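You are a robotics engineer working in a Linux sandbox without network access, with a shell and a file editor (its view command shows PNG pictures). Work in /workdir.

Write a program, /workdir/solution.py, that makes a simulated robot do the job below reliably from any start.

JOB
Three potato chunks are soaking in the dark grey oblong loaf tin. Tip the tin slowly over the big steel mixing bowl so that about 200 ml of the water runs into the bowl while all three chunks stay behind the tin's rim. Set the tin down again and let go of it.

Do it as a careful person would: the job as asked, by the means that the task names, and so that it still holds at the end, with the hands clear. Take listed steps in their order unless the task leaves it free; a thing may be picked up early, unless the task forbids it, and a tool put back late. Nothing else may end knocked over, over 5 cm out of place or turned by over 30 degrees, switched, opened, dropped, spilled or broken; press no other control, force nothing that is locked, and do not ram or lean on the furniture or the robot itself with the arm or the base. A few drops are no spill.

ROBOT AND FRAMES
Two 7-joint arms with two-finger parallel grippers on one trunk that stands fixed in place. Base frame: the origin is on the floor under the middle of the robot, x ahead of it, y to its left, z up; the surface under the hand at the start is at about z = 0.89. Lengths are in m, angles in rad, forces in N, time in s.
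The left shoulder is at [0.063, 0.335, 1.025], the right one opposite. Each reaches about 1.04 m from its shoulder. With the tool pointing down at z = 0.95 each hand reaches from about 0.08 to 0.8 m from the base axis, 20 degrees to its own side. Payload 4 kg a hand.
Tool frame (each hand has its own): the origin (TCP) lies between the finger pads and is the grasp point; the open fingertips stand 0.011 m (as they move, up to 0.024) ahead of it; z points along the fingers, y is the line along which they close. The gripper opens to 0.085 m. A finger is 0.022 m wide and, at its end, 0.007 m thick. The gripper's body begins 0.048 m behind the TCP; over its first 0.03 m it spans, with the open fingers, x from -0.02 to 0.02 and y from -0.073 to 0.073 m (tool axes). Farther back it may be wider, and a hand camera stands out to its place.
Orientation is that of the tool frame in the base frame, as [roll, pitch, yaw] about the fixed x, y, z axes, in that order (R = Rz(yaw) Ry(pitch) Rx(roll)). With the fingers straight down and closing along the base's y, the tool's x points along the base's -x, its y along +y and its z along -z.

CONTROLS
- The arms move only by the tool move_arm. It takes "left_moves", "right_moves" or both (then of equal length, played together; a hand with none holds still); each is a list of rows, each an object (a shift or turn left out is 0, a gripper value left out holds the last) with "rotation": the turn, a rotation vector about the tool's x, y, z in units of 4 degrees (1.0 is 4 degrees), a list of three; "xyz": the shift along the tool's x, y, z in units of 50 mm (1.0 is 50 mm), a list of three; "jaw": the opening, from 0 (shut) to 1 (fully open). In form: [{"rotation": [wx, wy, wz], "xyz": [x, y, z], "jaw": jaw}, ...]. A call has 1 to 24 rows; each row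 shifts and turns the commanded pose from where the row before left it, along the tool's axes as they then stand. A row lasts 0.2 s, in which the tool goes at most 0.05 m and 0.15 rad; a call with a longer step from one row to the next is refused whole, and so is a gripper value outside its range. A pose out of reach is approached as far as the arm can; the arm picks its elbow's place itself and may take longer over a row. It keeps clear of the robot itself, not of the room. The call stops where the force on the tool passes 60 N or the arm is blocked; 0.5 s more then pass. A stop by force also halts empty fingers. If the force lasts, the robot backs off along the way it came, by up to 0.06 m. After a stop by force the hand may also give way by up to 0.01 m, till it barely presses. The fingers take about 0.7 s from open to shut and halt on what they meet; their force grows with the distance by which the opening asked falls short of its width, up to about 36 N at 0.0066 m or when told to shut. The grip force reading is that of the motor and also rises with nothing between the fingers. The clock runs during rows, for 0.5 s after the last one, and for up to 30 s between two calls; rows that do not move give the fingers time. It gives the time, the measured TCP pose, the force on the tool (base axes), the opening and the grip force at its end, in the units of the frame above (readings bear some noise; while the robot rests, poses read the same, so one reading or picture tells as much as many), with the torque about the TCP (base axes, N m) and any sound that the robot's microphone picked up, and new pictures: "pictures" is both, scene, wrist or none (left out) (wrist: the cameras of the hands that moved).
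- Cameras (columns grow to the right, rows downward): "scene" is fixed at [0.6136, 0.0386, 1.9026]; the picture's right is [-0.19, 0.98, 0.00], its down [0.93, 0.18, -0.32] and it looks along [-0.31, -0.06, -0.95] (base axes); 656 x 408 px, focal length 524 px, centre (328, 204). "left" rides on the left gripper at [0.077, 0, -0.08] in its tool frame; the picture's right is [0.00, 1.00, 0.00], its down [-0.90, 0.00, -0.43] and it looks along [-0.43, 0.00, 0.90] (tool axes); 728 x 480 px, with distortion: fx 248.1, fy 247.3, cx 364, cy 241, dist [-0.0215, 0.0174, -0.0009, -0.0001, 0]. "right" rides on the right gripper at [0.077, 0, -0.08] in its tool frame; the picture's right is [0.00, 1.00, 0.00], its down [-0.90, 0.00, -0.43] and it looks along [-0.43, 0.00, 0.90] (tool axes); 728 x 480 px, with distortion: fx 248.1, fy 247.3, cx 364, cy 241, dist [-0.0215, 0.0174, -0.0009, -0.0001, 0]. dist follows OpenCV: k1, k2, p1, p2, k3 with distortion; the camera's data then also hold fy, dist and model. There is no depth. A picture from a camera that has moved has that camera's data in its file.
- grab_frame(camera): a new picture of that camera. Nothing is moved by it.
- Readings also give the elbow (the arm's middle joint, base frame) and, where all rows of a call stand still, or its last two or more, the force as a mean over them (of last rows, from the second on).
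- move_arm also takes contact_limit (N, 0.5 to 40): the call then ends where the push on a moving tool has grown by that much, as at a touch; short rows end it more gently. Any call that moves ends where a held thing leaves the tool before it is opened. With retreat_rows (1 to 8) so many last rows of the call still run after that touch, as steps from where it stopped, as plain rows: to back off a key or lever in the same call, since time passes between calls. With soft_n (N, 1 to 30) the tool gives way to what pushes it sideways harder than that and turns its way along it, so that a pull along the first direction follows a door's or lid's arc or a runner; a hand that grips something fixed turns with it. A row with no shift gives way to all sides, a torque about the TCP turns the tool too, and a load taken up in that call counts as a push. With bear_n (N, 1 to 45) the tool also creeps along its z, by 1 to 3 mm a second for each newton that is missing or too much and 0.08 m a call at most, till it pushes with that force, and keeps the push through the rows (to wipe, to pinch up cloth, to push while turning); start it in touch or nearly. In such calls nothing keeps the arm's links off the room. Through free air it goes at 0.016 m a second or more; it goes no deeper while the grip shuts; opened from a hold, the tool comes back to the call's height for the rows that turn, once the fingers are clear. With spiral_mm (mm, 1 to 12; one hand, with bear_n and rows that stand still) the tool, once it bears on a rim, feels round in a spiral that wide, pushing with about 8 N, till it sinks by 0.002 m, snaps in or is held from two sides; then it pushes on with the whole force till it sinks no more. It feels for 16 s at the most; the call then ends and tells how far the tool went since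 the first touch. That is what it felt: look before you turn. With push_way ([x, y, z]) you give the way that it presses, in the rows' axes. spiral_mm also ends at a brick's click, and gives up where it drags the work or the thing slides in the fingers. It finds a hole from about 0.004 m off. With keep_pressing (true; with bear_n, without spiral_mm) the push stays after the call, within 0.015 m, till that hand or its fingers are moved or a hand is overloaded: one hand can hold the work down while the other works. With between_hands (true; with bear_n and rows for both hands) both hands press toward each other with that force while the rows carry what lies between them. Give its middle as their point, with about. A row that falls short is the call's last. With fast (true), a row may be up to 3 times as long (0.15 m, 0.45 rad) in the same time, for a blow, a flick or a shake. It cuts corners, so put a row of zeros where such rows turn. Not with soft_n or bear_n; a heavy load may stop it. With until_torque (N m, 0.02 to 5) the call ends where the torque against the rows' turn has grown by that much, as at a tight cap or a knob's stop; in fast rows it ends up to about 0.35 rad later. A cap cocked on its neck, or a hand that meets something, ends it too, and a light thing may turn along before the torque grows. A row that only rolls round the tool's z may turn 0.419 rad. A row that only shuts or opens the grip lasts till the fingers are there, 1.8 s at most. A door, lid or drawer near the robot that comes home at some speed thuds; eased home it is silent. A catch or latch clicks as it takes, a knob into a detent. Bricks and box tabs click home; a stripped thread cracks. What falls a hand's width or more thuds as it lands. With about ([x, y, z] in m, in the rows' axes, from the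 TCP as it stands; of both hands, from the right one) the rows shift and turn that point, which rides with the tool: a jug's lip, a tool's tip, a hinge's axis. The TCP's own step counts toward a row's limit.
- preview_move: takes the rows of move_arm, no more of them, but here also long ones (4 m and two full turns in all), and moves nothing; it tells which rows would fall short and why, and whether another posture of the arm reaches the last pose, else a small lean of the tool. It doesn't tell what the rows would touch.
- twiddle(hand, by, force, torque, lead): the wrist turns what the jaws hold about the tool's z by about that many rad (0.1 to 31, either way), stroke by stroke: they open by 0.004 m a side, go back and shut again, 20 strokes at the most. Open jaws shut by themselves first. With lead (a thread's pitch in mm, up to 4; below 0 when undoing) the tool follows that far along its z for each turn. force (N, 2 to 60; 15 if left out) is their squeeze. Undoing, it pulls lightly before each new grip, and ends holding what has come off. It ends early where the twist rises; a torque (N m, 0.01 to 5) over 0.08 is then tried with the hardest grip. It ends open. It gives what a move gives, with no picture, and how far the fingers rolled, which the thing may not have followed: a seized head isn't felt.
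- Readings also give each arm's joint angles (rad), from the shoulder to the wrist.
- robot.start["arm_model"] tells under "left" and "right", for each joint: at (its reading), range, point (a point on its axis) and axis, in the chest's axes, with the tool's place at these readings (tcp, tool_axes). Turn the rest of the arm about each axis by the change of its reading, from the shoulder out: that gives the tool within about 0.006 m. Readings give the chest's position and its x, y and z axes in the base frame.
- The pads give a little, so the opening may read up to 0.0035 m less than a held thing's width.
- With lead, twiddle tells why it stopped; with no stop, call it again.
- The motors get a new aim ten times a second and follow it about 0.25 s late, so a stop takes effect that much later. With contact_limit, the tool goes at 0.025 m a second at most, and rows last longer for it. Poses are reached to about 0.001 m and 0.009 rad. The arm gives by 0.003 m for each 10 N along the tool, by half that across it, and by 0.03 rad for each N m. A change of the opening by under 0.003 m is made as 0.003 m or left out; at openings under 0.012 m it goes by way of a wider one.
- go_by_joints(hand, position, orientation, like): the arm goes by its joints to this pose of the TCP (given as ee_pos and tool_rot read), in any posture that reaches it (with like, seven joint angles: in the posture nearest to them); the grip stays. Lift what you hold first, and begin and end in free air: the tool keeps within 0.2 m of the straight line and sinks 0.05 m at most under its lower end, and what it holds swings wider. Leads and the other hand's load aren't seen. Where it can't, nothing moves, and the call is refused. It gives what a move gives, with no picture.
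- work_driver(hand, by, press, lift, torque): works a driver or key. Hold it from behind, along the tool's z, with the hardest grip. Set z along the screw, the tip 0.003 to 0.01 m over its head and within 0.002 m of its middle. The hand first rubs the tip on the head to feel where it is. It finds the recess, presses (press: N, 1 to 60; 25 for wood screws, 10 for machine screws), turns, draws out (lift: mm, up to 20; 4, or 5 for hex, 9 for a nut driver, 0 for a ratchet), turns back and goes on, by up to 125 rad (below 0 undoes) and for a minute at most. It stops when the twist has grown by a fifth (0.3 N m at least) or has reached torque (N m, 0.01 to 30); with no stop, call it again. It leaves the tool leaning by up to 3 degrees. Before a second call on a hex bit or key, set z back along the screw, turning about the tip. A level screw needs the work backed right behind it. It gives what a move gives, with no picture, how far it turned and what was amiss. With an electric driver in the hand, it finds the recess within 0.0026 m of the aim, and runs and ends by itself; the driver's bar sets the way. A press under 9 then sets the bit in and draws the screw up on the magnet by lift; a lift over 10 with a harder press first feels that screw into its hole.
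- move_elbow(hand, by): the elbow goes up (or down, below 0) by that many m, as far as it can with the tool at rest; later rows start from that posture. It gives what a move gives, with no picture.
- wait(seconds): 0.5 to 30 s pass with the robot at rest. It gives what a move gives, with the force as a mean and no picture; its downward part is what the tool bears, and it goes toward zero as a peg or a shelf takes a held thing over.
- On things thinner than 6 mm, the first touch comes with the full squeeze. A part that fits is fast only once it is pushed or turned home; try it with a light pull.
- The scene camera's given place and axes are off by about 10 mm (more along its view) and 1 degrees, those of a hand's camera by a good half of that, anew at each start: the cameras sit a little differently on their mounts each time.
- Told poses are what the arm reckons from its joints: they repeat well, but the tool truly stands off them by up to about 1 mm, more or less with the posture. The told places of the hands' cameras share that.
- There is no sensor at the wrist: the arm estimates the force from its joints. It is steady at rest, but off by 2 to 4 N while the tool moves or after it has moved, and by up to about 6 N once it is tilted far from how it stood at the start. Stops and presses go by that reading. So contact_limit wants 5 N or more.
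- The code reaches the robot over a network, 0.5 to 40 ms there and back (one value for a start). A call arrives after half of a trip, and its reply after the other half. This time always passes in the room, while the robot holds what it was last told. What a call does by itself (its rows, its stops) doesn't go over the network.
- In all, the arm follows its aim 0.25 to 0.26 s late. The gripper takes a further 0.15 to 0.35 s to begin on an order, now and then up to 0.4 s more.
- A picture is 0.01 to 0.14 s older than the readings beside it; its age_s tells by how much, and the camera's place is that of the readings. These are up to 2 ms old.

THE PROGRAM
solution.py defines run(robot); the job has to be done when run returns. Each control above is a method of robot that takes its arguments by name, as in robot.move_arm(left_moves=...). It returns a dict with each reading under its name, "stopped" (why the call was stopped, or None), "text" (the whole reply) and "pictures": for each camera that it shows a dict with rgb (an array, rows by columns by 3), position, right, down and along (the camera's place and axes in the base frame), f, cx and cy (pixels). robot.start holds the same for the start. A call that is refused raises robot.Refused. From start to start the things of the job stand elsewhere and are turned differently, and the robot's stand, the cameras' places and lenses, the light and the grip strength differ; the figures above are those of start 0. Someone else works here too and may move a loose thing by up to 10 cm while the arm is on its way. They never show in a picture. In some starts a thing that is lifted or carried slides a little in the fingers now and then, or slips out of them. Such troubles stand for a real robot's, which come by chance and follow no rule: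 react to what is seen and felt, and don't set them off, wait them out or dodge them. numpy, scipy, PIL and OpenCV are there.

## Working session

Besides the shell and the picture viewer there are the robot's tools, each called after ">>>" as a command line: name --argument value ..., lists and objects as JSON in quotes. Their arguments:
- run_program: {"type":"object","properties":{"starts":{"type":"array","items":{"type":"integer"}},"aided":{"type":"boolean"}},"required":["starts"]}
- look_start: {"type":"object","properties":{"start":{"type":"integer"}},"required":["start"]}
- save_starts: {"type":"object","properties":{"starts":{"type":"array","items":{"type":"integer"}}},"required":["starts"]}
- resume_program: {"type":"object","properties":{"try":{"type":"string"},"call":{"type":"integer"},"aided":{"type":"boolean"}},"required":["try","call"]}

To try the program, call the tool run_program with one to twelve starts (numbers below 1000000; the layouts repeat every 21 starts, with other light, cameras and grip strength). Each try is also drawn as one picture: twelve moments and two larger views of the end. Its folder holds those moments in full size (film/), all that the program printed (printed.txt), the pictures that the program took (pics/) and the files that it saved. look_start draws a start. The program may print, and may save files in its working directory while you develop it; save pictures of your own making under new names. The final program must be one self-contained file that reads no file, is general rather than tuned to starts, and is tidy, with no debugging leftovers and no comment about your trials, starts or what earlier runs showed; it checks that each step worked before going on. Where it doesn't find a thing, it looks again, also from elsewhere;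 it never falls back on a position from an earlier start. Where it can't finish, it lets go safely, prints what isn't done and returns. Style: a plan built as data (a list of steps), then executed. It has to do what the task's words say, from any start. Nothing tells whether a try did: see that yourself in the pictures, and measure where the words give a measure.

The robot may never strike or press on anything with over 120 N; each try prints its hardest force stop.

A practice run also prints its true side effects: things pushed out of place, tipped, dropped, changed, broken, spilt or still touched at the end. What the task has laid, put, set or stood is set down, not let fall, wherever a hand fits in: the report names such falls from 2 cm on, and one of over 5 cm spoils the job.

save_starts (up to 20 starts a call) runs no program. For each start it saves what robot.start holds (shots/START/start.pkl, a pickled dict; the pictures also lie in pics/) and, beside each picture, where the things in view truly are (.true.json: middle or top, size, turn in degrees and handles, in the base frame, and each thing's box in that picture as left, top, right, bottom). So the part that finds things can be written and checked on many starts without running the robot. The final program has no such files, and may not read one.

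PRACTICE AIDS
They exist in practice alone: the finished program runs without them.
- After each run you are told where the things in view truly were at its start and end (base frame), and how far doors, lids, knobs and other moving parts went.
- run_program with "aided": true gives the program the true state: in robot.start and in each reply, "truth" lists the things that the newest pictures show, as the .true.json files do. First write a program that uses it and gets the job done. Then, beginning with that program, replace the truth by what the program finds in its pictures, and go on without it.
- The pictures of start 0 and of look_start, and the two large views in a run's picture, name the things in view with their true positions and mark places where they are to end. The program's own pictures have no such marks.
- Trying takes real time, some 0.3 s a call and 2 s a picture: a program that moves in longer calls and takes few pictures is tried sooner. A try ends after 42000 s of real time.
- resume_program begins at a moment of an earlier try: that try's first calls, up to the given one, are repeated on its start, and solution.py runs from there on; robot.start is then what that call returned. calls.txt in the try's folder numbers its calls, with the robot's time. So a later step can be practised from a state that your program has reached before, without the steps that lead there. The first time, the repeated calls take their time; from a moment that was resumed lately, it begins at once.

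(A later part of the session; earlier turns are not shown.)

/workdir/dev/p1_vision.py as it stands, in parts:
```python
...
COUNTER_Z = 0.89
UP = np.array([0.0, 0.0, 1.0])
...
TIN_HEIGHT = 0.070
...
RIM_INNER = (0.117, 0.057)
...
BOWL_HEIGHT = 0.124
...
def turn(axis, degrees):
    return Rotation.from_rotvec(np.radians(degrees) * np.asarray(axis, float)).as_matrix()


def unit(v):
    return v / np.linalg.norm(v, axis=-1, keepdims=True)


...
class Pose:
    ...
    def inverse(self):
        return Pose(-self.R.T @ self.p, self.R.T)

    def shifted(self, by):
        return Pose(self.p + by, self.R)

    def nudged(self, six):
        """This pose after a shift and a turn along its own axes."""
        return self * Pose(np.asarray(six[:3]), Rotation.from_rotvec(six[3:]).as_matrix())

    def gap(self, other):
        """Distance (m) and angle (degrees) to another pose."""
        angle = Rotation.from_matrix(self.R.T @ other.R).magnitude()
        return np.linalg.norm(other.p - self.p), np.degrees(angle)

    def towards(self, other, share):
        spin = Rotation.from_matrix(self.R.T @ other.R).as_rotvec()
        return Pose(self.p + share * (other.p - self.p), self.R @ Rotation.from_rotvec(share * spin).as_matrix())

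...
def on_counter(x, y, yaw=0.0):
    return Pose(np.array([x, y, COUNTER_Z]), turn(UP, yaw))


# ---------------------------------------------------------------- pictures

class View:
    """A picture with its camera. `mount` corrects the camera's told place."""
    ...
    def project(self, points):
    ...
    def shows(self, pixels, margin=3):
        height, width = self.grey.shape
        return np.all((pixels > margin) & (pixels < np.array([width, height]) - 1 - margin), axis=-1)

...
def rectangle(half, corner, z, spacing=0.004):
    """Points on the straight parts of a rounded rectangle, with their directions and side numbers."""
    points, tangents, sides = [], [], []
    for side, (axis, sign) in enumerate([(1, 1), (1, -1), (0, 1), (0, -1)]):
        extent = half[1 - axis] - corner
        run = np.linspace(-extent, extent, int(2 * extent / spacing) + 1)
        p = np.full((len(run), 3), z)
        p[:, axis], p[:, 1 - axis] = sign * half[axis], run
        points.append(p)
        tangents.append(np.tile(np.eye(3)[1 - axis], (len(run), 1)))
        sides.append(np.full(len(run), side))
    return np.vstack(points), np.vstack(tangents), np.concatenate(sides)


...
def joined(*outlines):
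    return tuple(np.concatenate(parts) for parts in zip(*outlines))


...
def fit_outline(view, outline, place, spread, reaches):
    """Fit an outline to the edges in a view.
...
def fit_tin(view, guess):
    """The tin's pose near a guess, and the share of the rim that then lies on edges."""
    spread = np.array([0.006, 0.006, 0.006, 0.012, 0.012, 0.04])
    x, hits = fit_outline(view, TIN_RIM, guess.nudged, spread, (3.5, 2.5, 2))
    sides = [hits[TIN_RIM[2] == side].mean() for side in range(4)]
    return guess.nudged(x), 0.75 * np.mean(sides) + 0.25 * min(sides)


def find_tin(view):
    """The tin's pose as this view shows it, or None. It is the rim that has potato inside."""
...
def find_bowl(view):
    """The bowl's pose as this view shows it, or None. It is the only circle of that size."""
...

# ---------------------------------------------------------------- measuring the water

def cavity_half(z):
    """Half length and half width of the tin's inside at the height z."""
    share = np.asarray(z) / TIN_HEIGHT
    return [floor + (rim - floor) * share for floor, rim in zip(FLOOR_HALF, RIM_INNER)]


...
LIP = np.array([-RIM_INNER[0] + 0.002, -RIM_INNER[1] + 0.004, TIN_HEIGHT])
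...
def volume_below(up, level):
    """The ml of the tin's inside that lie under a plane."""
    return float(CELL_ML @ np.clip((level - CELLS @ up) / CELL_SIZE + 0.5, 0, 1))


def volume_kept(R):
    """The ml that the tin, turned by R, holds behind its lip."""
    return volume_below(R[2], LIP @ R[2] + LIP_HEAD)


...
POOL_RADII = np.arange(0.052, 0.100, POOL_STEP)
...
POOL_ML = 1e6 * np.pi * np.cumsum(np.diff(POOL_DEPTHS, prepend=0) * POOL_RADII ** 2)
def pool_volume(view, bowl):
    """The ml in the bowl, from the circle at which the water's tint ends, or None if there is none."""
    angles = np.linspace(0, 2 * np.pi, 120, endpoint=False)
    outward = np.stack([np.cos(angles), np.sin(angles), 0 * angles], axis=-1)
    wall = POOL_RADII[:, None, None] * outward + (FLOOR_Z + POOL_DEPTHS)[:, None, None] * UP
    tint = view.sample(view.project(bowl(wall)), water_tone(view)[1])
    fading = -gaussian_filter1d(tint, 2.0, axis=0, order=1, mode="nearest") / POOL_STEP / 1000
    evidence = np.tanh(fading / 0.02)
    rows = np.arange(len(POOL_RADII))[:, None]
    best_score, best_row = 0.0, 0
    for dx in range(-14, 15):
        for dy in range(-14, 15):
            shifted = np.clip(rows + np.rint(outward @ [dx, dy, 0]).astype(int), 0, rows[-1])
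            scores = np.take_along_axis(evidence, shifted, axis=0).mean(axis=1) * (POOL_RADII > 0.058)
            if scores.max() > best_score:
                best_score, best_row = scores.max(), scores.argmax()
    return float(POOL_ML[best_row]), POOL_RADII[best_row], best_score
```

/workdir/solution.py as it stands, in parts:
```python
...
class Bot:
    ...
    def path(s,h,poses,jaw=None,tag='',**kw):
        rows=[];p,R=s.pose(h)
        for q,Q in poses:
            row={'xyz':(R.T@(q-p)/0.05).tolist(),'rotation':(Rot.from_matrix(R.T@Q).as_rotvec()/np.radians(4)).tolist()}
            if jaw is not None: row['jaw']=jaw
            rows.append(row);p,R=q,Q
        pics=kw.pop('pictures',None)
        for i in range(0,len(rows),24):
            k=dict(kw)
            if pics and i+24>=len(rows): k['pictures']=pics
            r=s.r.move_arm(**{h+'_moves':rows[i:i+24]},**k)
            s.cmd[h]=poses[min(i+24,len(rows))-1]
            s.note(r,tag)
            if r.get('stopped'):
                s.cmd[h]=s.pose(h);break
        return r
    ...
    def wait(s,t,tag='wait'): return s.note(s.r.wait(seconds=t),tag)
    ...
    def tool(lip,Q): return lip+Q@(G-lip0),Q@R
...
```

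View /workdir/dev/m.png

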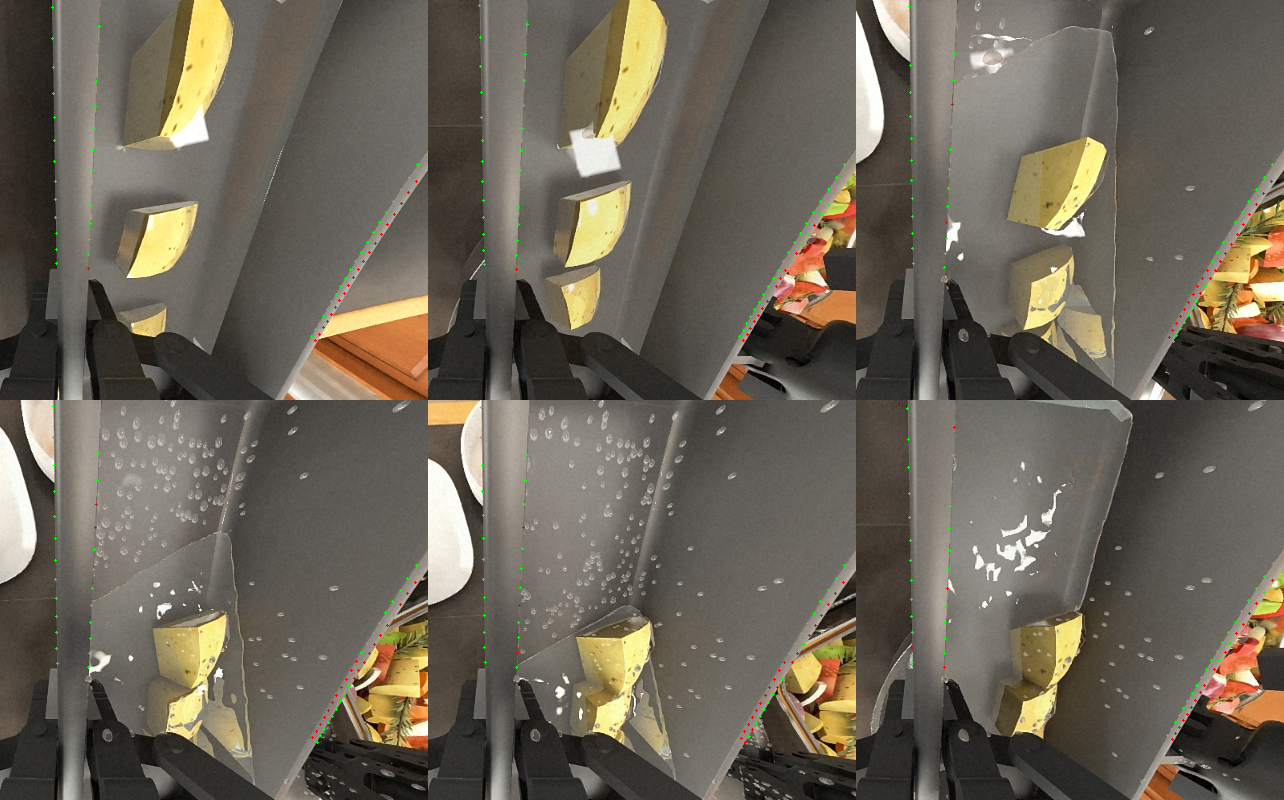

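```bash
cd /workdir; python - <<'E'
s=open('dev/p1_vision.py').read()
s=s.replace("    return float(POOL_ML[best_row]), POOL_RADII[best_row], best_score\n","    return float(POOL_ML[best_row]) if best_score > 0.45 else None\n")
a=s.index('# ---------------------------------------------------------------- measuring the water')
s=s[:a]+'''def calibrate(views, sightings):
    """The camera's mount and the tin's place that make sightings from several sides agree."""
    corners = np.array([[x * RIM_INNER[0], y * RIM_INNER[1], TIN_HEIGHT] for x in (1, -1) for y in (1, -1)])

    def cost(x):
        misses = [(view.told.nudged(x[:6]) * view.camera.inverse() * seen)(corners) - on_counter(*x[6:])(corners)
                  for view, seen in zip(views, sightings)]
        return np.concatenate([np.ravel(misses) / 0.001, x[:3] / 0.005, x[3:6] / 0.01])

    fit = least_squares(cost, [0] * 6 + [*sightings[-1].p[:2], sightings[-1].yaw])
    return (fit.x[:6], on_counter(*fit.x[6:])) if np.abs(fit.fun).max() < 5 else None


def rim_line(y, z):
    x = np.arange(-0.105, 0.105, 0.002)
    return np.column_stack([x, 0 * x + y, 0 * x + z]), np.tile([1.0, 0, 0], (len(x), 1)), np.full(len(x), y < 0)


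# The edges of the two long sides of the rolled rim, as the gripping hand's camera sees them.
CLOSE_RIM = joined(rim_line(0.065, 0.0675), rim_line(0.057, 0.0675), rim_line(-0.057, 0.0665), rim_line(-0.0626, 0.0700))


def fit_close_rim(view, tool, tin):
    """The pose of the tin whose wall is between the fingers, or None. It may have slid or swung there."""
    u, v = view.project(tin(CLOSE_RIM[0])).T
    beside_fingers = v < 270 + 0.6 * np.maximum(0, np.abs(u - view.picture["cx"]) - 130)
    outline = tuple(part[beside_fingers & view.shows(np.column_stack([u, v]), 8)] for part in CLOSE_RIM)
    grasp = tool.inverse() * tin
    spread = np.array([0.001, 0.003, 0.006, 0.05, 0.08, 0.02])
    x, hits = fit_outline(view, outline, lambda x: tool.nudged(x) * grasp, spread, (10, 6, 3, 2))
    shares = [hits[outline[2] == side].mean() for side in (False, True)]
    return tool.nudged(x) * grasp if min(shares) > 0.3 else None


'''+s[a:]
open('dev/p1_vision.py','w').write(s)
E
cat > dev/p2_job.py <<'E'


# ---------------------------------------------------------------- moving

class Setback(Exception):
    """A step did not work. `resume` names the step to go on from; without one the job is given up."""

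    def __init__(self, why, resume=None):
        super().__init__(why)
        self.resume = resume


FREE = (0.035, 7.0)      # the most that one row shifts (m) and turns (degrees)
LOADED = (0.018, 2.0)
MOST_ROWS = 24


class Arm:
    def __init__(self, robot, side):
        self.robot, self.side = robot, side
        self.mount = np.zeros(6)
        self.read(robot.start)
        self.lens = self.pose.inverse() * View(robot.start["pictures"][side]).told

    def read(self, reply):
        turned = Rotation.from_euler("xyz", reply[f"{self.side}_tool_rot"]).as_matrix()
        self.pose = Pose(np.asarray(reply[f"{self.side}_ee_pos"], float), turned)
        self.width = reply[f"{self.side}_width"]
        return reply["stopped"] if "stopped" in reply else None

    def send(self, rows, **options):
        return self.read(self.robot.move_arm(**{f"{self.side}_moves": rows}, **options))

    def follow(self, path, pace, jaw=None, **options):
        """Go along path(0..1), starting and ending softly. Returns why it was stopped, or None."""
        samples = [self.pose] + [path(share) for share in np.linspace(0, 1, 13)[1:]]
        length = np.sum([a.gap(b) for a, b in zip(samples, samples[1:])], axis=0)
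        needed = max(2, np.max(length / pace) * np.pi / 2)
        legs = int(np.ceil(needed / MOST_ROWS))
        count = int(np.ceil(needed / legs))
        for leg in range(legs):
            rows, last = [], self.pose
            for eased in (1 - np.cos(np.pi * np.arange(1, count + 1) / count)) / 2:
                pose = path((leg + eased) / legs)
                step, last = last.inverse() * pose, pose
                rows.append({"xyz": (step.p / 0.05).tolist(),
                             "rotation": (Rotation.from_matrix(step.R).as_rotvec(degrees=True) / 4).tolist()})
            if jaw is not None:
                rows[0]["jaw"] = jaw
            stopped = self.send(rows, **options)
            if stopped:
                return stopped
        return None

    def move(self, target, pace=FREE, **options):
        start = self.pose
        return self.follow(lambda share: start.towards(target, share), pace, **options)

    def reach(self, target, **options):
        """Go to a pose through free air."""
        stopped = self.move(target, **options)
        if stopped or self.pose.gap(target)[0] > 0.03:
            raise Setback(f"the {self.side} hand did not get to its place ({stopped or 'out of reach'})", "find")

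    def set_jaw(self, opening):
        self.send([{"jaw": opening}])

    def rest(self, seconds):
        self.read(self.robot.wait(seconds=seconds))

    def look(self, settle=0.8):
        if settle:
            self.rest(settle)
        return View(self.robot.grab_frame(camera=self.side)["pictures"][self.side], self.mount)

    def look_from(self, eye, at, top):
        """Take a picture from the point `eye`, with the direction `top` upward in it."""
        along = unit(at - eye)
        right = unit(np.cross(along, top))
        self.reach(Pose(eye, np.column_stack([right, np.cross(along, right), along])) * self.lens.inverse(), jaw=1.0)
        return self.look()


# ---------------------------------------------------------------- the job

WANTED_ML = 200
FIRST_ML = 140
NEAR_ML = 10
SHORT_ML = 25

# The left hand pinches the tin's left wall, leaning so that the tin hangs level.
GRIP = Pose(np.array([-0.02, 0.0542, 0.048]), turn([1, 0, 0], -16) @ np.diag([1.0, -1.0, -1.0]))
GRIP_JAW = 0.38
GRIP_WIDTHS = (0.004, 0.016)
STAND_OFF = 0.08
CARRY_Z = 1.06

# The tin pours over its near right corner and points away from the right hand's camera.
POUR_YAW = 25
POUR_AXIS = np.array([np.sin(np.radians(15)), -np.cos(np.radians(15)), 0])
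LIP_PLACE = np.array([-0.005, -0.02, 0])
STEEPEST = 42
UNDERSIDE = np.vstack([rectangle(np.add(cavity_half(z), 0.005), 0, z, 0.01)[0] for z in (0, 0.02, 0.04)])


def tipped(degrees):
    return turn(UP, POUR_YAW) @ turn(POUR_AXIS, degrees)


def tilt_keeping(ml):
    """The tilt at which the tin holds that much."""
    if ml <= volume_kept(tipped(STEEPEST)):
        return STEEPEST
    return brentq(lambda degrees: volume_kept(tipped(degrees)) - ml, 0, STEEPEST, xtol=0.01)


def pouring_pose(bowl, degrees):
    """The tipped tin with its lip over the bowl, as low as its underside clears the rim and the counter's things."""
    R = tipped(degrees)
    points = (UNDERSIDE - LIP) @ R.T + LIP_PLACE
    rim = COUNTER_Z + BOWL_HEIGHT
    lowest = np.interp(np.hypot(points[:, 0], points[:, 1]), [0.09, 0.105, 0.16, 0.22],
                       [rim - 0.03, rim + 0.018, rim + 0.018, CARRY_Z])
    lip = np.append((bowl.p + LIP_PLACE)[:2], np.max(lowest - points[:, 2]))
    return Pose(lip - R @ LIP, R)


class Job:
    def __init__(self, robot):
        self.robot = robot
        self.left, self.right = Arm(robot, "left"), Arm(robot, "right")
        self.fresh_pictures = robot.start["pictures"]
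        self.tin = self.bowl = self.home = None
        self.grasp = self.sight_bias = None
        self.tilt = 0.0
        self.water = None
        self.poured = 0.0
        self.surplus = 0.0
        self.chunks = None

    # -- looking

    def survey_views(self):
        pictures, self.fresh_pictures = self.fresh_pictures, {}
        for camera in ("left", "right", "scene"):
            if camera in pictures:
                yield View(pictures[camera])
        for x, y in ((0.45, 0.15), (0.42, 0.3), (0.6, 0.2)):
            self.left.reach(self.left.pose.shifted(UP * max(0, 1.15 - self.left.pose.p[2])))
            yield self.left.look_from(np.array([x, y, 1.36]), np.array([x, y - 0.1, COUNTER_Z]), [0, -1, 0])
            yield View(self.robot.grab_frame(camera="scene")["pictures"]["scene"])

    def find(self):
        tin = bowl = None
        for view in self.survey_views():
            tin, bowl = tin or find_tin(view), bowl or find_bowl(view)
            if tin and bowl:
                self.tin, self.bowl = on_counter(*tin.p[:2], tin.yaw), bowl
                return
        raise Setback("the bowl is not to be seen" if tin else "the tin is not to be seen standing")

    def watch(self):
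        """Put the right hand's camera where it looks into the bowl."""
        for _ in range(4):
            foot = on_counter(*self.bowl.p[:2])
            bowl = find_bowl(self.right.look_from(foot([-0.04, -0.14, 0.39]), foot([0, 0, 0.04]), [0, 1, 0]))
            if bowl is None:
                break
            self.bowl = bowl
            if np.linalg.norm((bowl.p - foot.p)[:2]) < 0.03:
                return
        raise Setback("the bowl is not where it was", "find")

    def inspect_tin(self):
        """Look into the standing tin from two sides. Returns the ml in it and the area of its chunks."""
        for aside in (0, 0.02, -0.02, 0):
            views, sightings = [], []
            for top in (-self.tin.R[:, 1], self.tin.R[:, 0]):
                views.append(self.left.look_from(self.tin([aside, aside, 0.255]), self.tin.p, top))
                sightings.append(find_tin(views[-1]))
                if sightings[-1] is None:
                    raise Setback("the tin is not where it was", "find")
            shift, self.tin = self.tin.gap(sightings[-1])[0], on_counter(*sightings[-1].p[:2], sightings[-1].yaw)
            agreed = calibrate(views, sightings)
            levels = [level for level in map(water_level, views, sightings) if level is not None]
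            if agreed and shift < 0.04 and levels and np.ptp(levels) < 0.002:
                self.left.mount, self.tin = agreed
                return volume_below(UP, np.mean(levels)), max(map(chunk_area, views, sightings))
        raise Setback("the water in the tin cannot be measured")

    def gauge(self):
        in_tin, chunks = self.inspect_tin()
        self.water, self.chunks = in_tin + self.poured, self.chunks or chunks
        print(f"The tin holds {in_tin:.0f} ml.")

    def track_tin(self, settle=0.8):
        """Check that the tin is still held, and how it sits in the fingers."""
        view = self.left.look(settle)
        if self.left.width < GRIP_WIDTHS[0]:
            self.lose_tin()
        seen = fit_close_rim(view, self.left.pose, self.left.pose * self.grasp * self.sight_bias)
        if seen is not None:
            self.grasp = self.left.pose.inverse() * seen * self.sight_bias.inverse()
        self.tin = self.left.pose * self.grasp

    def lose_tin(self):
        self.withdraw()
        raise Setback("the tin slipped out of the fingers", "find")

    # -- handling

    def bring(self, path, pace=LOADED):
        """Take the held tin along path(0..1)."""
        hand = self.grasp.inverse()
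        stopped = self.left.follow(lambda share: path(share) * hand, pace)
        self.tin = self.left.pose * self.grasp
        if self.left.width < GRIP_WIDTHS[0]:
            self.lose_tin()
        if stopped:
            raise Setback(f"the hand with the tin was stopped ({stopped})")

    def bring_to(self, target, pace=LOADED):
        start = self.tin
        self.bring(lambda share: start.towards(target, share), pace)

    def tip(self, degrees, rate):
        """Tip the tin about its lip, by at most `rate` degrees a second."""
        start, self.tilt = self.tilt, degrees
        self.bring(lambda share: pouring_pose(self.bowl, start + share * (degrees - start)), (0.01, rate / 5))

    def withdraw(self):
        self.grasp, self.tilt = None, 0.0
        self.left.set_jaw(GRIP_JAW)
        self.left.move(self.left.pose.nudged([0, 0, -STAND_OFF, 0, 0, 0]))

    def grip(self):
        hand = self.tin * GRIP
        self.left.reach(hand.nudged([0, 0, -STAND_OFF, 0, 0, 0]), jaw=GRIP_JAW)
        seen, share = fit_tin(self.left.look(), self.tin)
        if share < 0.3 or seen.gap(self.tin)[0] > 0.008:
            raise Setback("the tin has been moved", "gauge")
        stopped = self.left.move(hand, (0.005, 1), contact_limit=10)
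        seen = fit_close_rim(self.left.look(), self.left.pose, self.tin)
        if stopped or seen is None or seen.gap(self.tin)[0] > 0.008:
            self.withdraw()
            raise Setback("the tin's wall is not between the fingers", "gauge")
        self.sight_bias = self.tin.inverse() * seen
        self.left.set_jaw(0.0)
        if not GRIP_WIDTHS[0] < self.left.width < GRIP_WIDTHS[1]:
            self.withdraw()
            raise Setback("the fingers did not shut on the tin's wall", "gauge")
        self.home, self.grasp = self.tin, self.left.pose.inverse() * self.tin

    def lift(self):
        for height in (0.02, CARRY_Z - COUNTER_Z):
            self.bring_to(self.home.shifted(height * UP), (0.012, 1))
            self.track_tin()

    def bowl_stayed(self, view):
        bowl = find_bowl(view)
        if bowl is not None and bowl.gap(self.bowl)[0] < 0.012:
            return True
        self.bowl = bowl or self.bowl
        return False

    def carry(self):
        for _ in range(4):
            if not self.bowl_stayed(self.right.look(0)):
                self.watch()
            over = pouring_pose(self.bowl, 0)
            self.bring_to(over)
            self.track_tin()
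            if self.bowl_stayed(self.right.look(0)):
                return
        raise Setback("the bowl does not stay under the tin")

    def pour(self):
        self.tip(max(0, tilt_keeping(self.water - self.poured - self.surplus) - 3), 5)
        for _ in range(10):
            self.track_tin(0.5)
            missing = WANTED_ML - self.poured
            aim = max(FIRST_ML, self.poured + (0.75 * missing if missing > 30 else missing))
            self.tip(tilt_keeping(self.water - aim - self.surplus), 1.5)
            self.left.rest(7)
            by_tilt = self.water - volume_kept(self.tin.R)
            in_bowl = pool_volume(self.right.look(0), self.bowl)
            if in_bowl is None:
                self.poured = max(self.poured, by_tilt - self.surplus)
            else:
                self.poured, self.surplus = in_bowl, by_tilt - in_bowl
            print(f"At {self.tin.tilt:.1f} degrees: {self.poured:.0f} ml poured (by tilt {by_tilt:.0f}, in bowl {in_bowl}).")
            if self.poured > WANTED_ML - NEAR_ML or self.tilt >= STEEPEST:
                return

    def level(self):
        self.tip(0, 6)
        self.left.rest(2)
        self.track_tin(0)

    def set_down(self):
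        self.bring_to(self.home.shifted((CARRY_Z - COUNTER_Z) * UP))
        self.bring_to(self.home.shifted(0.02 * UP), (0.012, 1))
        self.track_tin()
        self.bring_to(self.home.shifted(0.008 * UP), (0.004, 1))
        self.left.move(self.home.shifted(-0.006 * UP) * self.grasp.inverse(), (0.002, 1), contact_limit=9)
        self.track_tin()
        if abs(self.tin.p[2] - COUNTER_Z) > 0.006:
            raise Setback("the tin did not come down on the counter")

    def let_go(self):
        self.withdraw()
        self.tin = self.home

    def confirm(self):
        in_tin, chunks = self.inspect_tin()
        view = self.right.look(0)
        print(f"The tin holds {in_tin:.0f} ml, less by {self.water - in_tin:.0f}; bowl {pool_volume(view, self.bowl)}; chunks {chunks / self.chunks:.2f}.")

    def give_up(self):
        if self.grasp is not None:
            if self.tilt:
                self.level()
            self.set_down()
            self.let_go()


PLAN = [
    ("find", "find the tin and the bowl", Job.find),
    ("watch", "get a view into the bowl", Job.watch),
    ("gauge", "measure the water in the tin", Job.gauge),
    ("grip", "grip the tin's wall", Job.grip),
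    ("lift", "lift the tin", Job.lift),
    ("carry", "carry the tin over the bowl", Job.carry),
    ("pour", f"pour {WANTED_ML} ml into the bowl", Job.pour),
    ("level", "tip the tin back", Job.level),
    ("set down", "set the tin down", Job.set_down),
    ("let go", "let go of the tin", Job.let_go),
    ("confirm", "confirm the amount and the chunks", Job.confirm),
]
MOST_SETBACKS = 6


def run(robot):
    job = Job(robot)
    names = [name for name, _, _ in PLAN]
    index = setbacks = 0
    while index < len(PLAN):
        name, _, step = PLAN[index]
        try:
            step(job)
            index += 1
        except (Setback, robot.Refused) as trouble:
            print(f"Step '{name}': {trouble}.")
            setbacks += 1
            resume = getattr(trouble, "resume", None)
            if resume is None or setbacks > MOST_SETBACKS:
                job.give_up()
                print("Not done: " + "; ".join(words for _, words, _ in PLAN[index:]) + ".")
                return
            index = names.index(resume)
    print("Done.")
E
cat > dev/p3_log.py <<'E'


# practice wrapper: records every call
import pickle, sys, traceback
_run = run


class _Rec:
    def __init__(s, robot):
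        s._r, s.start, s.Refused, s.log, s.job = robot, robot.start, robot.Refused, [('start', 'start', {}, robot.start, {})], None

    def __getattr__(s, name):
        def call(**kw):
            f, tags, job = sys._getframe(1), [], None
            while f:
                if isinstance(f.f_locals.get('self'), Job):
                    tags.append(f.f_code.co_name); job = f.f_locals['self']
                f = f.f_back
            r = getattr(s._r, name)(**kw)
            st = {k: ((v.p, v.R) if isinstance(v, Pose) else v) for k, v in vars(job).items() if k not in ('robot', 'left', 'right', 'fresh_pictures')} if job else {}
            if job: st['mount'] = job.left.mount
            s.log.append(('/'.join(tags[::-1]), name, kw, r, st))
            return r
        return call


def run(robot):
    rec = _Rec(robot)
    try:
        _run(rec)
    finally:
        pickle.dump(rec.log, open('log.pkl', 'wb'))
E
cat > dev/build.sh <<'E'
#!/bin/bash
cd /workdir; cat dev/p1_vision.py dev/p2_job.py > dev/final.py
if [ "$1" = log ]; then cat dev/final.py dev/p3_log.py > solution.py; else cp dev/final.py solution.py; fi
python -c "import sys;sys.path.insert(0,'/workdir');import solution"
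E
chmod +x dev/build.sh; dev/build.sh log; python - <<'E'
import sys;sys.path.insert(0,'/workdir/dev')
from final import *
b=on_counter(.5,-.15)
for d in(0,5,10,15,20,25,30,40): t=pouring_pose(b,d);print(d,t(LIP).round(3),t(UNDERSIDE)[:,2].min().round(3),(t*GRIP).p.round(3),round(volume_kept(t.R)))
print(tilt_keeping(400))
E
```

```text
0 [ 0.495 -0.17   1.11 ] 1.04 [ 0.536 -0.033  1.088] 1517
5 [ 0.495 -0.17   1.091] 1.032 [ 0.537 -0.032  1.079] 1263
10 [ 0.495 -0.17   1.079] 1.031 [ 0.537 -0.031  1.078] 1002
15 [ 0.495 -0.17   1.067] 1.021 [ 0.537 -0.032  1.077] 755
20 [ 0.495 -0.17   1.055] 1.01 [ 0.536 -0.032  1.075] 532
25 [ 0.495 -0.17   1.046] 1.003 [ 0.534 -0.034  1.076] 384
30 [ 0.495 -0.17   1.04 ] 1.001 [ 0.532 -0.036  1.081] 284
40 [ 0.495 -0.17   1.03 ] 0.996 [ 0.525 -0.042  1.09 ] 155
24.35033197235256
```

```bash
cd /workdir; sed -i 's/p = np.full((len(run), 3), z)/p = np.full((len(run), 3), float(z))/' dev/p1_vision.py; dev/build.sh log; python - <<'E'
import sys;sys.path.insert(0,'/workdir/dev')
from final import *
b=on_counter(.5,-.15)
for d in(0,5,10,15,20,25,30,40): t=pouring_pose(b,d);print(d,t(LIP).round(3),t(UNDERSIDE)[:,2].min().round(3),(t*GRIP).p.round(3),round(volume_kept(t.R)))
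E
```

```text
0 [ 0.495 -0.17   1.13 ] 1.06 [ 0.536 -0.033  1.108] 1517
5 [ 0.495 -0.17   1.11 ] 1.041 [ 0.537 -0.032  1.098] 1263
10 [ 0.495 -0.17   1.09 ] 1.023 [ 0.537 -0.031  1.089] 1002
15 [ 0.495 -0.17   1.079] 1.015 [ 0.537 -0.032  1.089] 755
20 [ 0.495 -0.17   1.074] 1.013 [ 0.536 -0.032  1.094] 532
25 [ 0.495 -0.17   1.069] 1.011 [ 0.534 -0.034  1.099] 384
30 [ 0.495 -0.17   1.063] 1.009 [ 0.532 -0.036  1.103] 284
40 [ 0.495 -0.17   1.056] 1.011 [ 0.525 -0.042  1.116] 155
```

>>> run_program --starts '[0]' --aided true

```text
start 0: the program ran to its end; ended at 122 s after 57 calls; force stops 0; side effects: none; picture: runs/006_start0/film.png
truly, at the start (base frame, m): loaf tin middle [0.43, 0.17, 0.925], turned 180.0 degrees; steel mixing bowl middle [0.464, -0.139, 0.952], turned 6.0 degrees; potato chunk middle [0.431, 0.168, 0.91], turned 180.0 degrees; potato chunk middle [0.496, 0.168, 0.909], turned 180.0 degrees; wire clasp middle [0.68, -0.237, 1.029], turned to 0.0 degrees (shut 0.0, open 150.0); rosemary sprig middle [0.446, -0.453, 0.966], turned 134.0 degrees; red onion slice middle [0.485, -0.416, 0.938], turned -153.0 degrees; salt jar lid middle [0.703, -0.288, 1.03], turned to -0.0 degrees (shut 0.0, open 125.0); red onion slice middle [0.495, -0.428, 0.936], turned 134.0 degrees; red onion slice middle [0.429, -0.439, 0.921], turned 9.0 degrees; potato chunk middle [0.454, -0.434, 0.923], turned 114.0 degrees; green pepper strip middle [0.364, -0.468, 0.939], turned 178.0 degrees; potato chunk middle [0.411, -0.462, 0.931], turned -125.0 degrees; orange pepper strip middle [0.411, -0.478, 0.948], turned 161.0 degrees; potato chunk middle [0.528, -0.427, 0.934], turned -58.0 degrees; rosemary sprig middle [0.321,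 -0.496, 0.958], turned 16.0 degrees
truly, at the end (base frame, m): loaf tin middle [0.43, 0.17, 0.925], turned 180.0 degrees; steel mixing bowl middle [0.464, -0.139, 0.952], turned 6.0 degrees; potato chunk middle [0.417, 0.145, 0.909], turned 174.0 degrees; potato chunk middle [0.379, 0.145, 0.91], turned -175.0 degrees; potato chunk middle [0.344, 0.146, 0.908], turned -177.0 degrees; rosemary sprig middle [0.446, -0.453, 0.966], turned 134.0 degrees; red onion slice middle [0.485, -0.416, 0.938], turned -153.0 degrees; wire clasp middle [0.68, -0.237, 1.029], turned to 0.0 degrees (shut 0.0, open 150.0); red onion slice middle [0.495, -0.428, 0.936], turned 134.0 degrees; potato chunk middle [0.528, -0.427, 0.934], turned -58.0 degrees; salt jar lid middle [0.703, -0.288, 1.03], turned to -0.0 degrees (shut 0.0, open 125.0); orange pepper strip middle [0.411, -0.478, 0.948], turned 161.0 degrees; tomato wedge middle [0.51, -0.42, 0.905], turned -42.0 degrees; potato chunk middle [0.5, -0.476, 0.944], turned -33.0 degrees; potato chunk middle [0.452, -0.47, 0.933], turned -14.0 degrees; tomato wedge middle [0.517, -0.457, 0.928], turned -26.0 degrees
truly, parts that move: wire clasp turns from 0 (shut) to 150 (open) degrees: 0 at the start, 0 to 0 on the way, 0 at the end; salt jar lid turns from 0 (shut) to 125 (open) degrees: -0 at the start, -0 to -0 on the way, -0 at the end
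The tin holds 693 ml.
At 19.7 degrees: 203 ml poured (by tilt 147, in bowl 203.10793627926714).
The tin holds 492 ml, less by 201; bowl 195.2907306872646; chunks 0.93.
Done.
```

View /workdir/runs/006_start0/film.png

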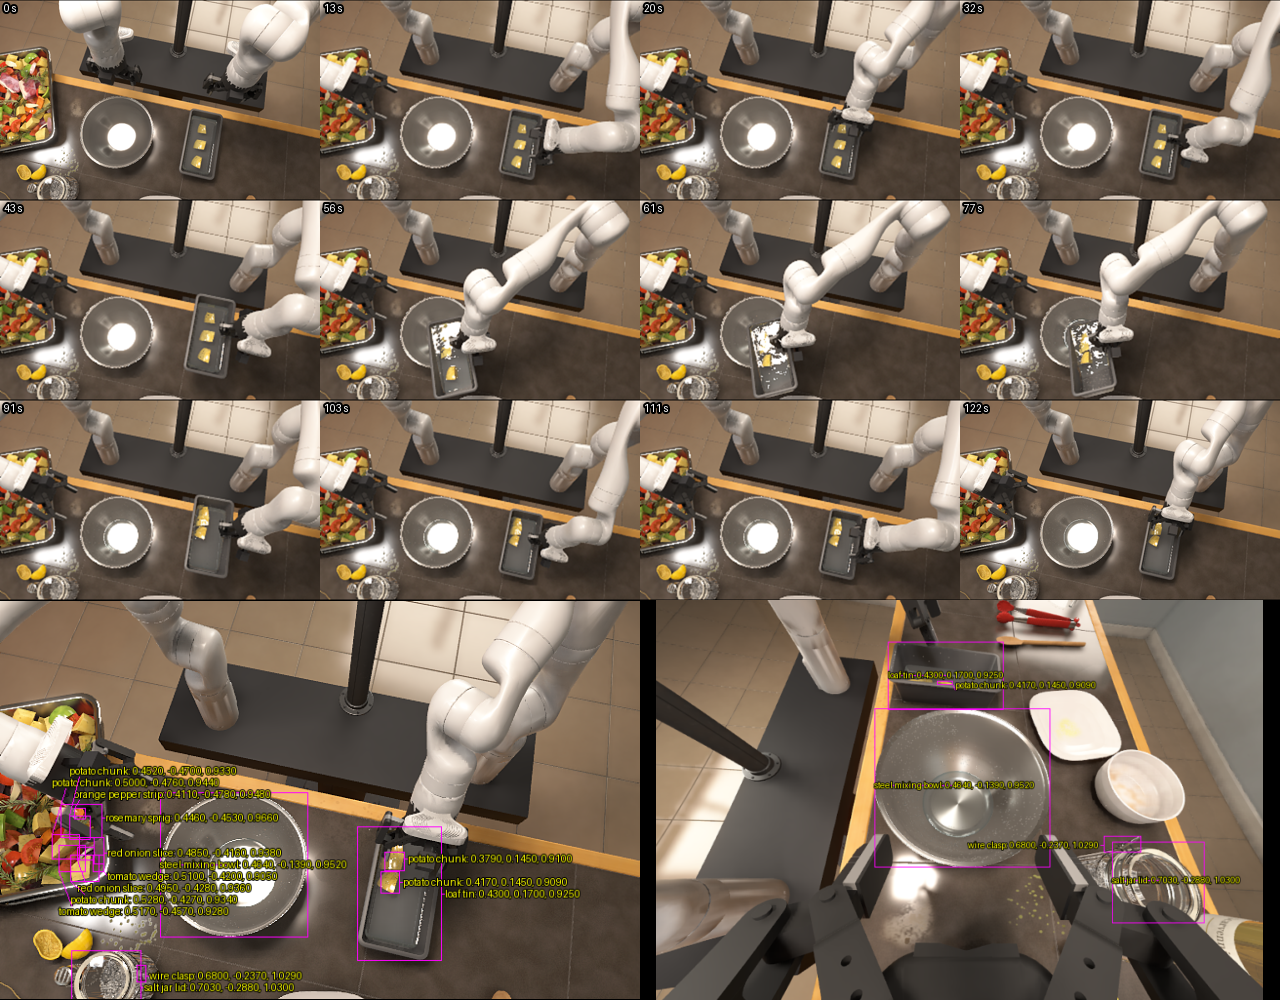

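```bash
cd /workdir; cat > dev/rl.py <<'E'
import sys,pickle,glob; sys.path.insert(0,'/workdir/dev')
from final import *
np.set_printoptions(precision=1,suppress=True,linewidth=220)
def load(run): return pickle.load(open(glob.glob(f'/workdir/runs/{int(run):03d}_*')[0]+'/log.pkl','rb'))
def tr(r,name='loaf tin'): return [t for t in r.get('truth') or [] if t['name']==name]
def pic(r): return list(r['pictures'].values())[0]
if __name__=='__main__':
    for i,(tag,name,kw,r,st) in enumerate(load(sys.argv[1])):
        s=f"{i:3d} {tag[-38:]:38s} {name[:4]}"
        if 'clock' in r: s+=f" t={r['clock']:.0f} L={np.array(r['left_ee_pos'])*1000} F={r['left_force']} w={r['left_width']*1000:.1f}"
        if name=='grab_frame':
            s+=' '+kw['camera']+str([(t['centre'],t['yaw'],t['tilt']) for t in tr(r)])
            if st.get('tin') is not None: t=Pose(*st['tin']);s+=f" est {t([0,0,.035])*1000} {t.yaw:.1f} {t.tilt:.1f}"
        if r.get('stopped'): s+=' STOP '+str(r['stopped'])
        s+=''.join(f' {k}={r[k]}' for k in r if 'sound' in k or 'hear' in k or 'reach' in k)
        print(s)
E
python dev/rl.py 6
```

```text
  0 start                                  star t=0 L=[ 329.7  180.4 1226.2] F=[0.0, 0.0, 0.0] w=85.1
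  1 watch                                  move t=6 L=[ 329.7  180.4 1226.2] F=[-0.4, -0.1, 0.1] w=85.1
  2 watch                                  wait t=8 L=[ 329.7  180.4 1226.2] F=[-0.3, -0.1, 0.1] w=85.1
  3 watch                                  grab right[([0.43, 0.17, 0.925], 180.0, 0)] est [435.7 170.1 925. ] -0.2 0.0
  4 gauge/inspect_tin                      move t=12 L=[ 435.9  204.5 1040.1] F=[-1.0, -0.9, 2.5] w=85.1
  5 gauge/inspect_tin                      wait t=14 L=[ 435.9  204.5 1040.2] F=[-1.0, -0.9, 2.5] w=85.1
  6 gauge/inspect_tin                      grab left[([0.43, 0.17, 0.925], 180.0, 0)] est [435.7 170.1 925. ] -0.2 0.0
  7 gauge/inspect_tin                      move t=20 L=[ 400.6  169.5 1039.1] F=[1.6, 1.9, 0.2] w=85.1
  8 gauge/inspect_tin                      wait t=21 L=[ 400.8  169.7 1039.1] F=[1.7, 1.7, 0.3] w=85.1
  9 gauge/inspect_tin                      grab left[([0.43, 0.17, 0.925], 180.0, 0)] est [435.7 170.1 925. ] -0.2 0.0
 10 grip                                   move t=25 L=[ 412.1  245.3 1015.1] F=[-0.7, -2.3, 3.0] w=32.7
 11 grip                                   wait t=26 L=[ 411.8  245.1 1015.1] F=[-0.5, -2.4, 3.0] w=32.7
 12 grip                                   grab left[([0.43, 0.17, 0.925], 180.0, 0)] est [432.1 169.  925. ] 0.1 0.0
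 13 grip                                   move t=29 L=[411.9 234.3 976.9] F=[-1.4, 0.6, 1.2] w=32.7
 14 grip                                   move t=32 L=[412.  222.8 937.5] F=[-0.9, 0.2, 3.3] w=32.7
 15 grip                                   wait t=34 L=[412.  222.9 937.6] F=[-0.9, 0.2, 3.3] w=32.7
 16 grip                                   grab left[([0.43, 0.17, 0.925], 180.0, 0)] est [432.1 169.  925. ] 0.1 0.0
 17 grip                                   move t=35 L=[412.3 223.4 937.3] F=[-1.5, 2.2, 2.6] w=8.0
 18 lift/bring_to/bring                    move t=36 L=[412.  223.1 957.2] F=[-2.2, 0.0, -10.1] w=8.4
 19 lift/track_tin                         wait t=37 L=[412.  223.4 957.4] F=[-2.2, -0.6, -9.6] w=8.4
 20 lift/track_tin                         grab left[([0.43, 0.169, 0.945], -180.0, 0)] est [431.8 168.7 944.8] 0.1 0.2
 21 lift/bring_to/bring                    move t=42 L=[ 411.8  224.1 1107.1] F=[-0.9, 0.1, -9.7] w=8.4
 22 lift/track_tin                         wait t=43 L=[ 411.8  224.1 1107.9] F=[-1.3, 0.0, -9.4] w=8.4
 23 lift/track_tin                         grab left[([0.43, 0.17, 1.096], -180.0, 0)] est [ 431.8  169.4 1094.9] 0.3 0.2
 24 carry                                  grab right[([0.43, 0.17, 1.096], -180.0, 0)] est [ 432.2  164.8 1091.9] 0.6 2.8
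 25 carry/bring_to/bring                   move t=49 L=[ 501.7  -14.  1112.6] F=[-0.9, 1.2, -10.4] w=8.4
 26 carry/track_tin                        wait t=51 L=[ 501.6  -13.9 1112.6] F=[-1.0, 1.3, -10.4] w=8.4
 27 carry/track_tin                        grab left[([0.54, -0.055, 1.097], -156.0, 3)] est [ 544.1  -58.9 1093.2] 24.8 0.3
 28 carry                                  grab right[([0.54, -0.055, 1.097], -156.0, 3)] est [ 542.1  -55.4 1096.8] 24.6 2.9
 29 pour/tip/bring                         move t=56 L=[ 506.5  -14.7 1087.9] F=[-0.1, -2.8, -10.6] w=8.4
 30 pour/track_tin                         wait t=57 L=[ 506.5  -14.7 1088. ] F=[-0.2, -2.8, -10.7] w=8.4
 31 pour/track_tin                         grab left[([0.548, -0.055, 1.076], -156.0, 13)] est [ 549.9  -54.7 1076.3] 24.6 13.5
 32 pour/tip/bring                         move t=61 L=[ 507.3  -15.7 1084.1] F=[0.0, -0.7, -10.5] w=8.4
 33 pour/tip/bring                         move t=66 L=[ 507.7  -16.6 1087.9] F=[-0.5, 1.1, -10.0] w=8.4
 34 pour/tip/bring                         move t=70 L=[ 506.9  -15.8 1089.2] F=[-1.5, 1.5, -7.9] w=8.4
 35 pour                                   wait t=77 L=[ 506.8  -15.8 1089.4] F=[-1.5, 0.9, -7.7] w=8.4
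 36 pour                                   grab right[([0.55, -0.055, 1.081], -155.0, 23)] est [ 548.6  -54.6 1083.9] 24.1 19.7
 37 level/tip/bring                        move t=80 L=[ 507.8  -15.1 1083.4] F=[-0.9, 0.9, -6.8] w=8.4
 38 level/tip/bring                        move t=84 L=[ 505.4  -18.2 1102.1] F=[-1.7, 1.1, -7.5] w=8.4
 39 level                                  wait t=86 L=[ 505.5  -18.1 1102.3] F=[-1.7, 1.1, -7.5] w=8.4
 40 level/track_tin                        grab left[([0.546, -0.059, 1.092], -154.0, 4)] est [ 545.4  -58.4 1094.5] 25.0 0.2
 41 set_down/bring_to/bring                move t=91 L=[ 412.   223.1 1104.6] F=[-3.1, -1.1, -9.4] w=8.4
 42 set_down/bring_to/bring                move t=96 L=[413.1 223.2 954. ] F=[-1.2, 0.3, -6.3] w=8.4
 43 set_down/track_tin                     wait t=97 L=[413.2 223.2 954.2] F=[-1.3, 0.2, -6.4] w=8.4
 44 set_down/track_tin                     grab left[([0.433, 0.17, 0.943], -179.0, 3)] est [432.9 169.  944.4] 0.3 0.3
 45 set_down/bring_to/bring                move t=99 L=[412.7 224.8 946.1] F=[-2.0, -1.0, -8.1] w=8.4
 46 set_down                               move t=102 L=[412.3 225.2 937.5] F=[-2.5, -0.6, -4.9] w=8.0 STOP stopped in row 11 (left hand): the force on the tool changed by as much as was asked; the commanded pose now lies on the row's line, as far along as the tool got
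 47 set_down/track_tin                     wait t=103 L=[412.5 224.1 938.8] F=[-1.7, -0.4, -5.0] w=8.0
 48 set_down/track_tin                     grab left[([0.43, 0.17, 0.926], 180.0, 1)] est [432.  169.4 933. ] -0.2 0.2
 49 let_go/withdraw                        move t=105 L=[412.3 224.  936.1] F=[-2.0, -0.3, 1.1] w=31.9
 50 let_go/withdraw                        move t=106 L=[ 412.2  244.3 1013.7] F=[-1.0, -1.1, -0.5] w=31.9
 51 confirm/inspect_tin                    move t=111 L=[ 431.9  203.  1040. ] F=[-1.2, -2.0, -0.2] w=85.1
 52 confirm/inspect_tin                    wait t=112 L=[ 432.  203. 1040.] F=[-1.2, -2.0, -0.2] w=85.1
 53 confirm/inspect_tin                    grab left[([0.43, 0.17, 0.925], 180.0, 0)] est [432.1 169.  925. ] 0.1 0.0
 54 confirm/inspect_tin                    move t=119 L=[ 397.5  168.8 1039.7] F=[2.1, -0.5, -0.6] w=85.1
 55 confirm/inspect_tin                    wait t=120 L=[ 397.4  168.8 1039.7] F=[2.0, -0.3, -0.7] w=85.1
 56 confirm/inspect_tin                    grab left[([0.43, 0.17, 0.925], 180.0, 0)] est [432.1 169.  925. ] 0.1 0.0
 57 confirm                                grab right[([0.43, 0.17, 0.925], 180.0, 0)] est [429.6 169.9 925. ] -0.3 0.0
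```

```bash
cd /workdir; cat > dev/ih.py <<'E'
from rl import *
L=load(sys.argv[1]);ims=[]
for i,(tag,name,kw,r,st) in enumerate(L):
    if name=='grab_frame' and kw['camera']=='left' and ('track' in tag or (tag=='grip' and L[i-1][3]['left_ee_pos'][2]<0.96)):
        im=(255*(pic(r)['rgb'][:,:,::-1]/255.)**0.8).astype(np.uint8).copy()
        cv2.putText(im,f'{i} {tag}',(305,16),0,0.5,(0,255,255),1);ims.append(im[:440,300:])
while len(ims)%4: ims.append(ims[0]*0)
cv2.imwrite('/workdir/dev/m.png',np.vstack([np.hstack(ims[i:i+4]) for i in range(0,len(ims),4)]))
E
cd dev; python ih.py 6
```

```text
(no output)
```

View /workdir/dev/m.png

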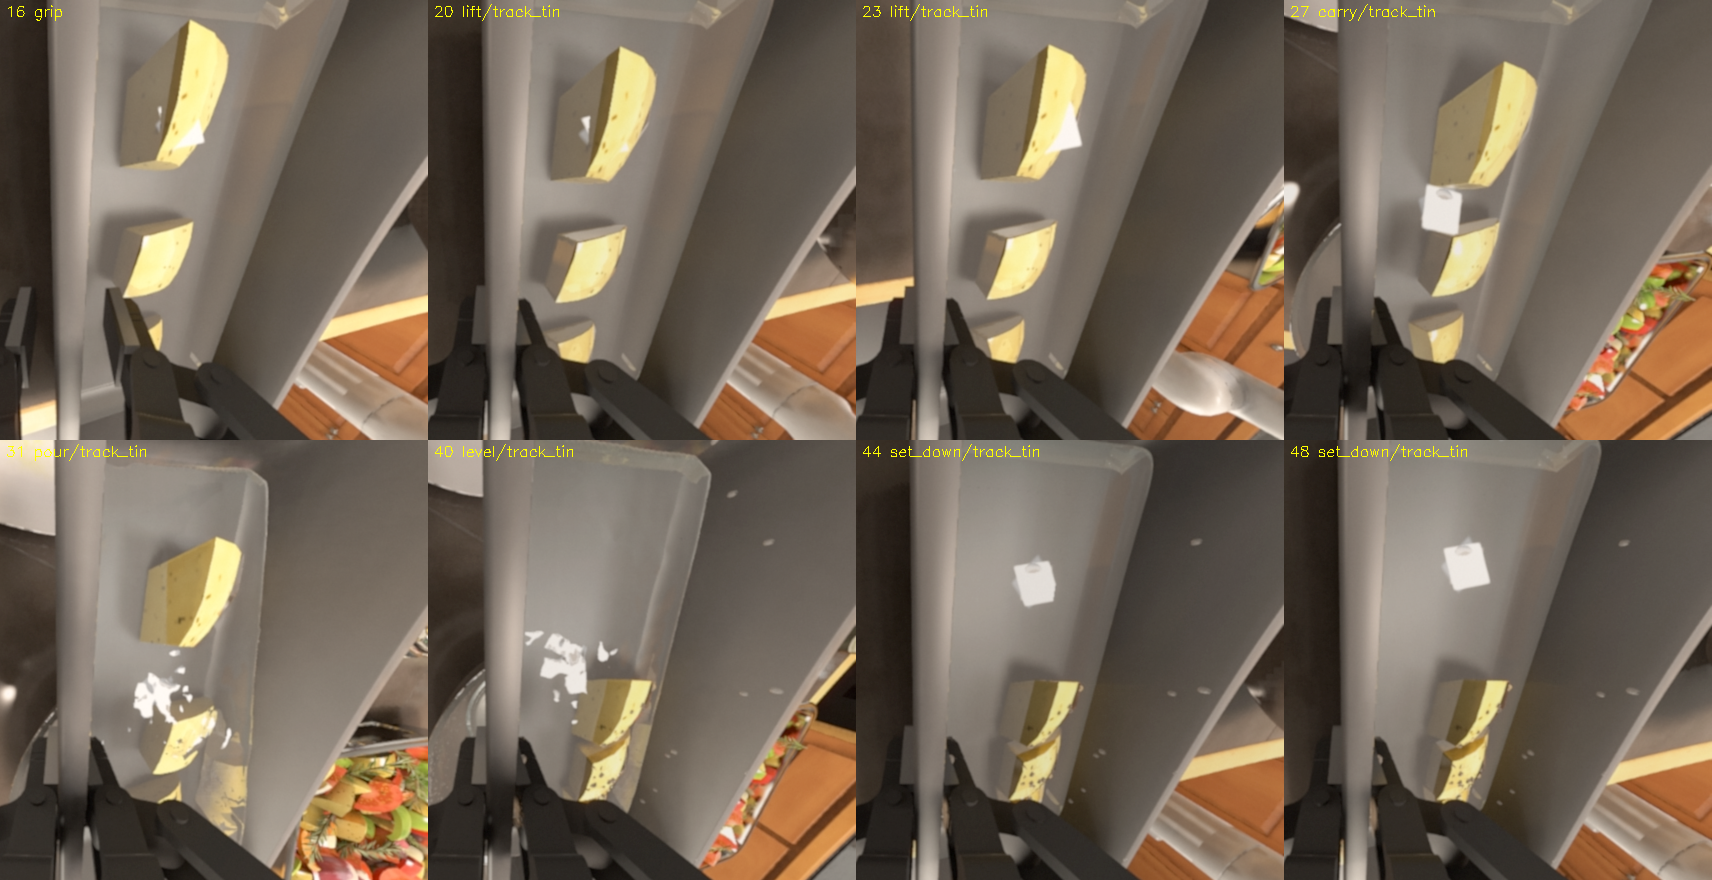

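```bash
cd /workdir/dev; cat > rv.py <<'E'
from rl import *
L=load(sys.argv[1]);ims=[]
for i in map(int,sys.argv[2:]):
    tag,name,kw,r,st=L[i]
    im=(255*(pic(r)['rgb'][:,:,::-1]/255.)**0.8).astype(np.uint8)
    im=cv2.resize(im[:360,200:560],None,fx=2,fy=2,interpolation=cv2.INTER_CUBIC)
    cv2.putText(im,f'{i} {tag}',(5,16),0,0.5,(0,255,255),1);ims.append(im)
while len(ims)%2: ims.append(ims[0]*0)
cv2.imwrite('/workdir/dev/m.png',np.vstack([np.hstack(ims[i:i+2]) for i in range(0,len(ims),2)]))
E
python rv.py 6 24 28 36 57
```

```text
(no output)
```

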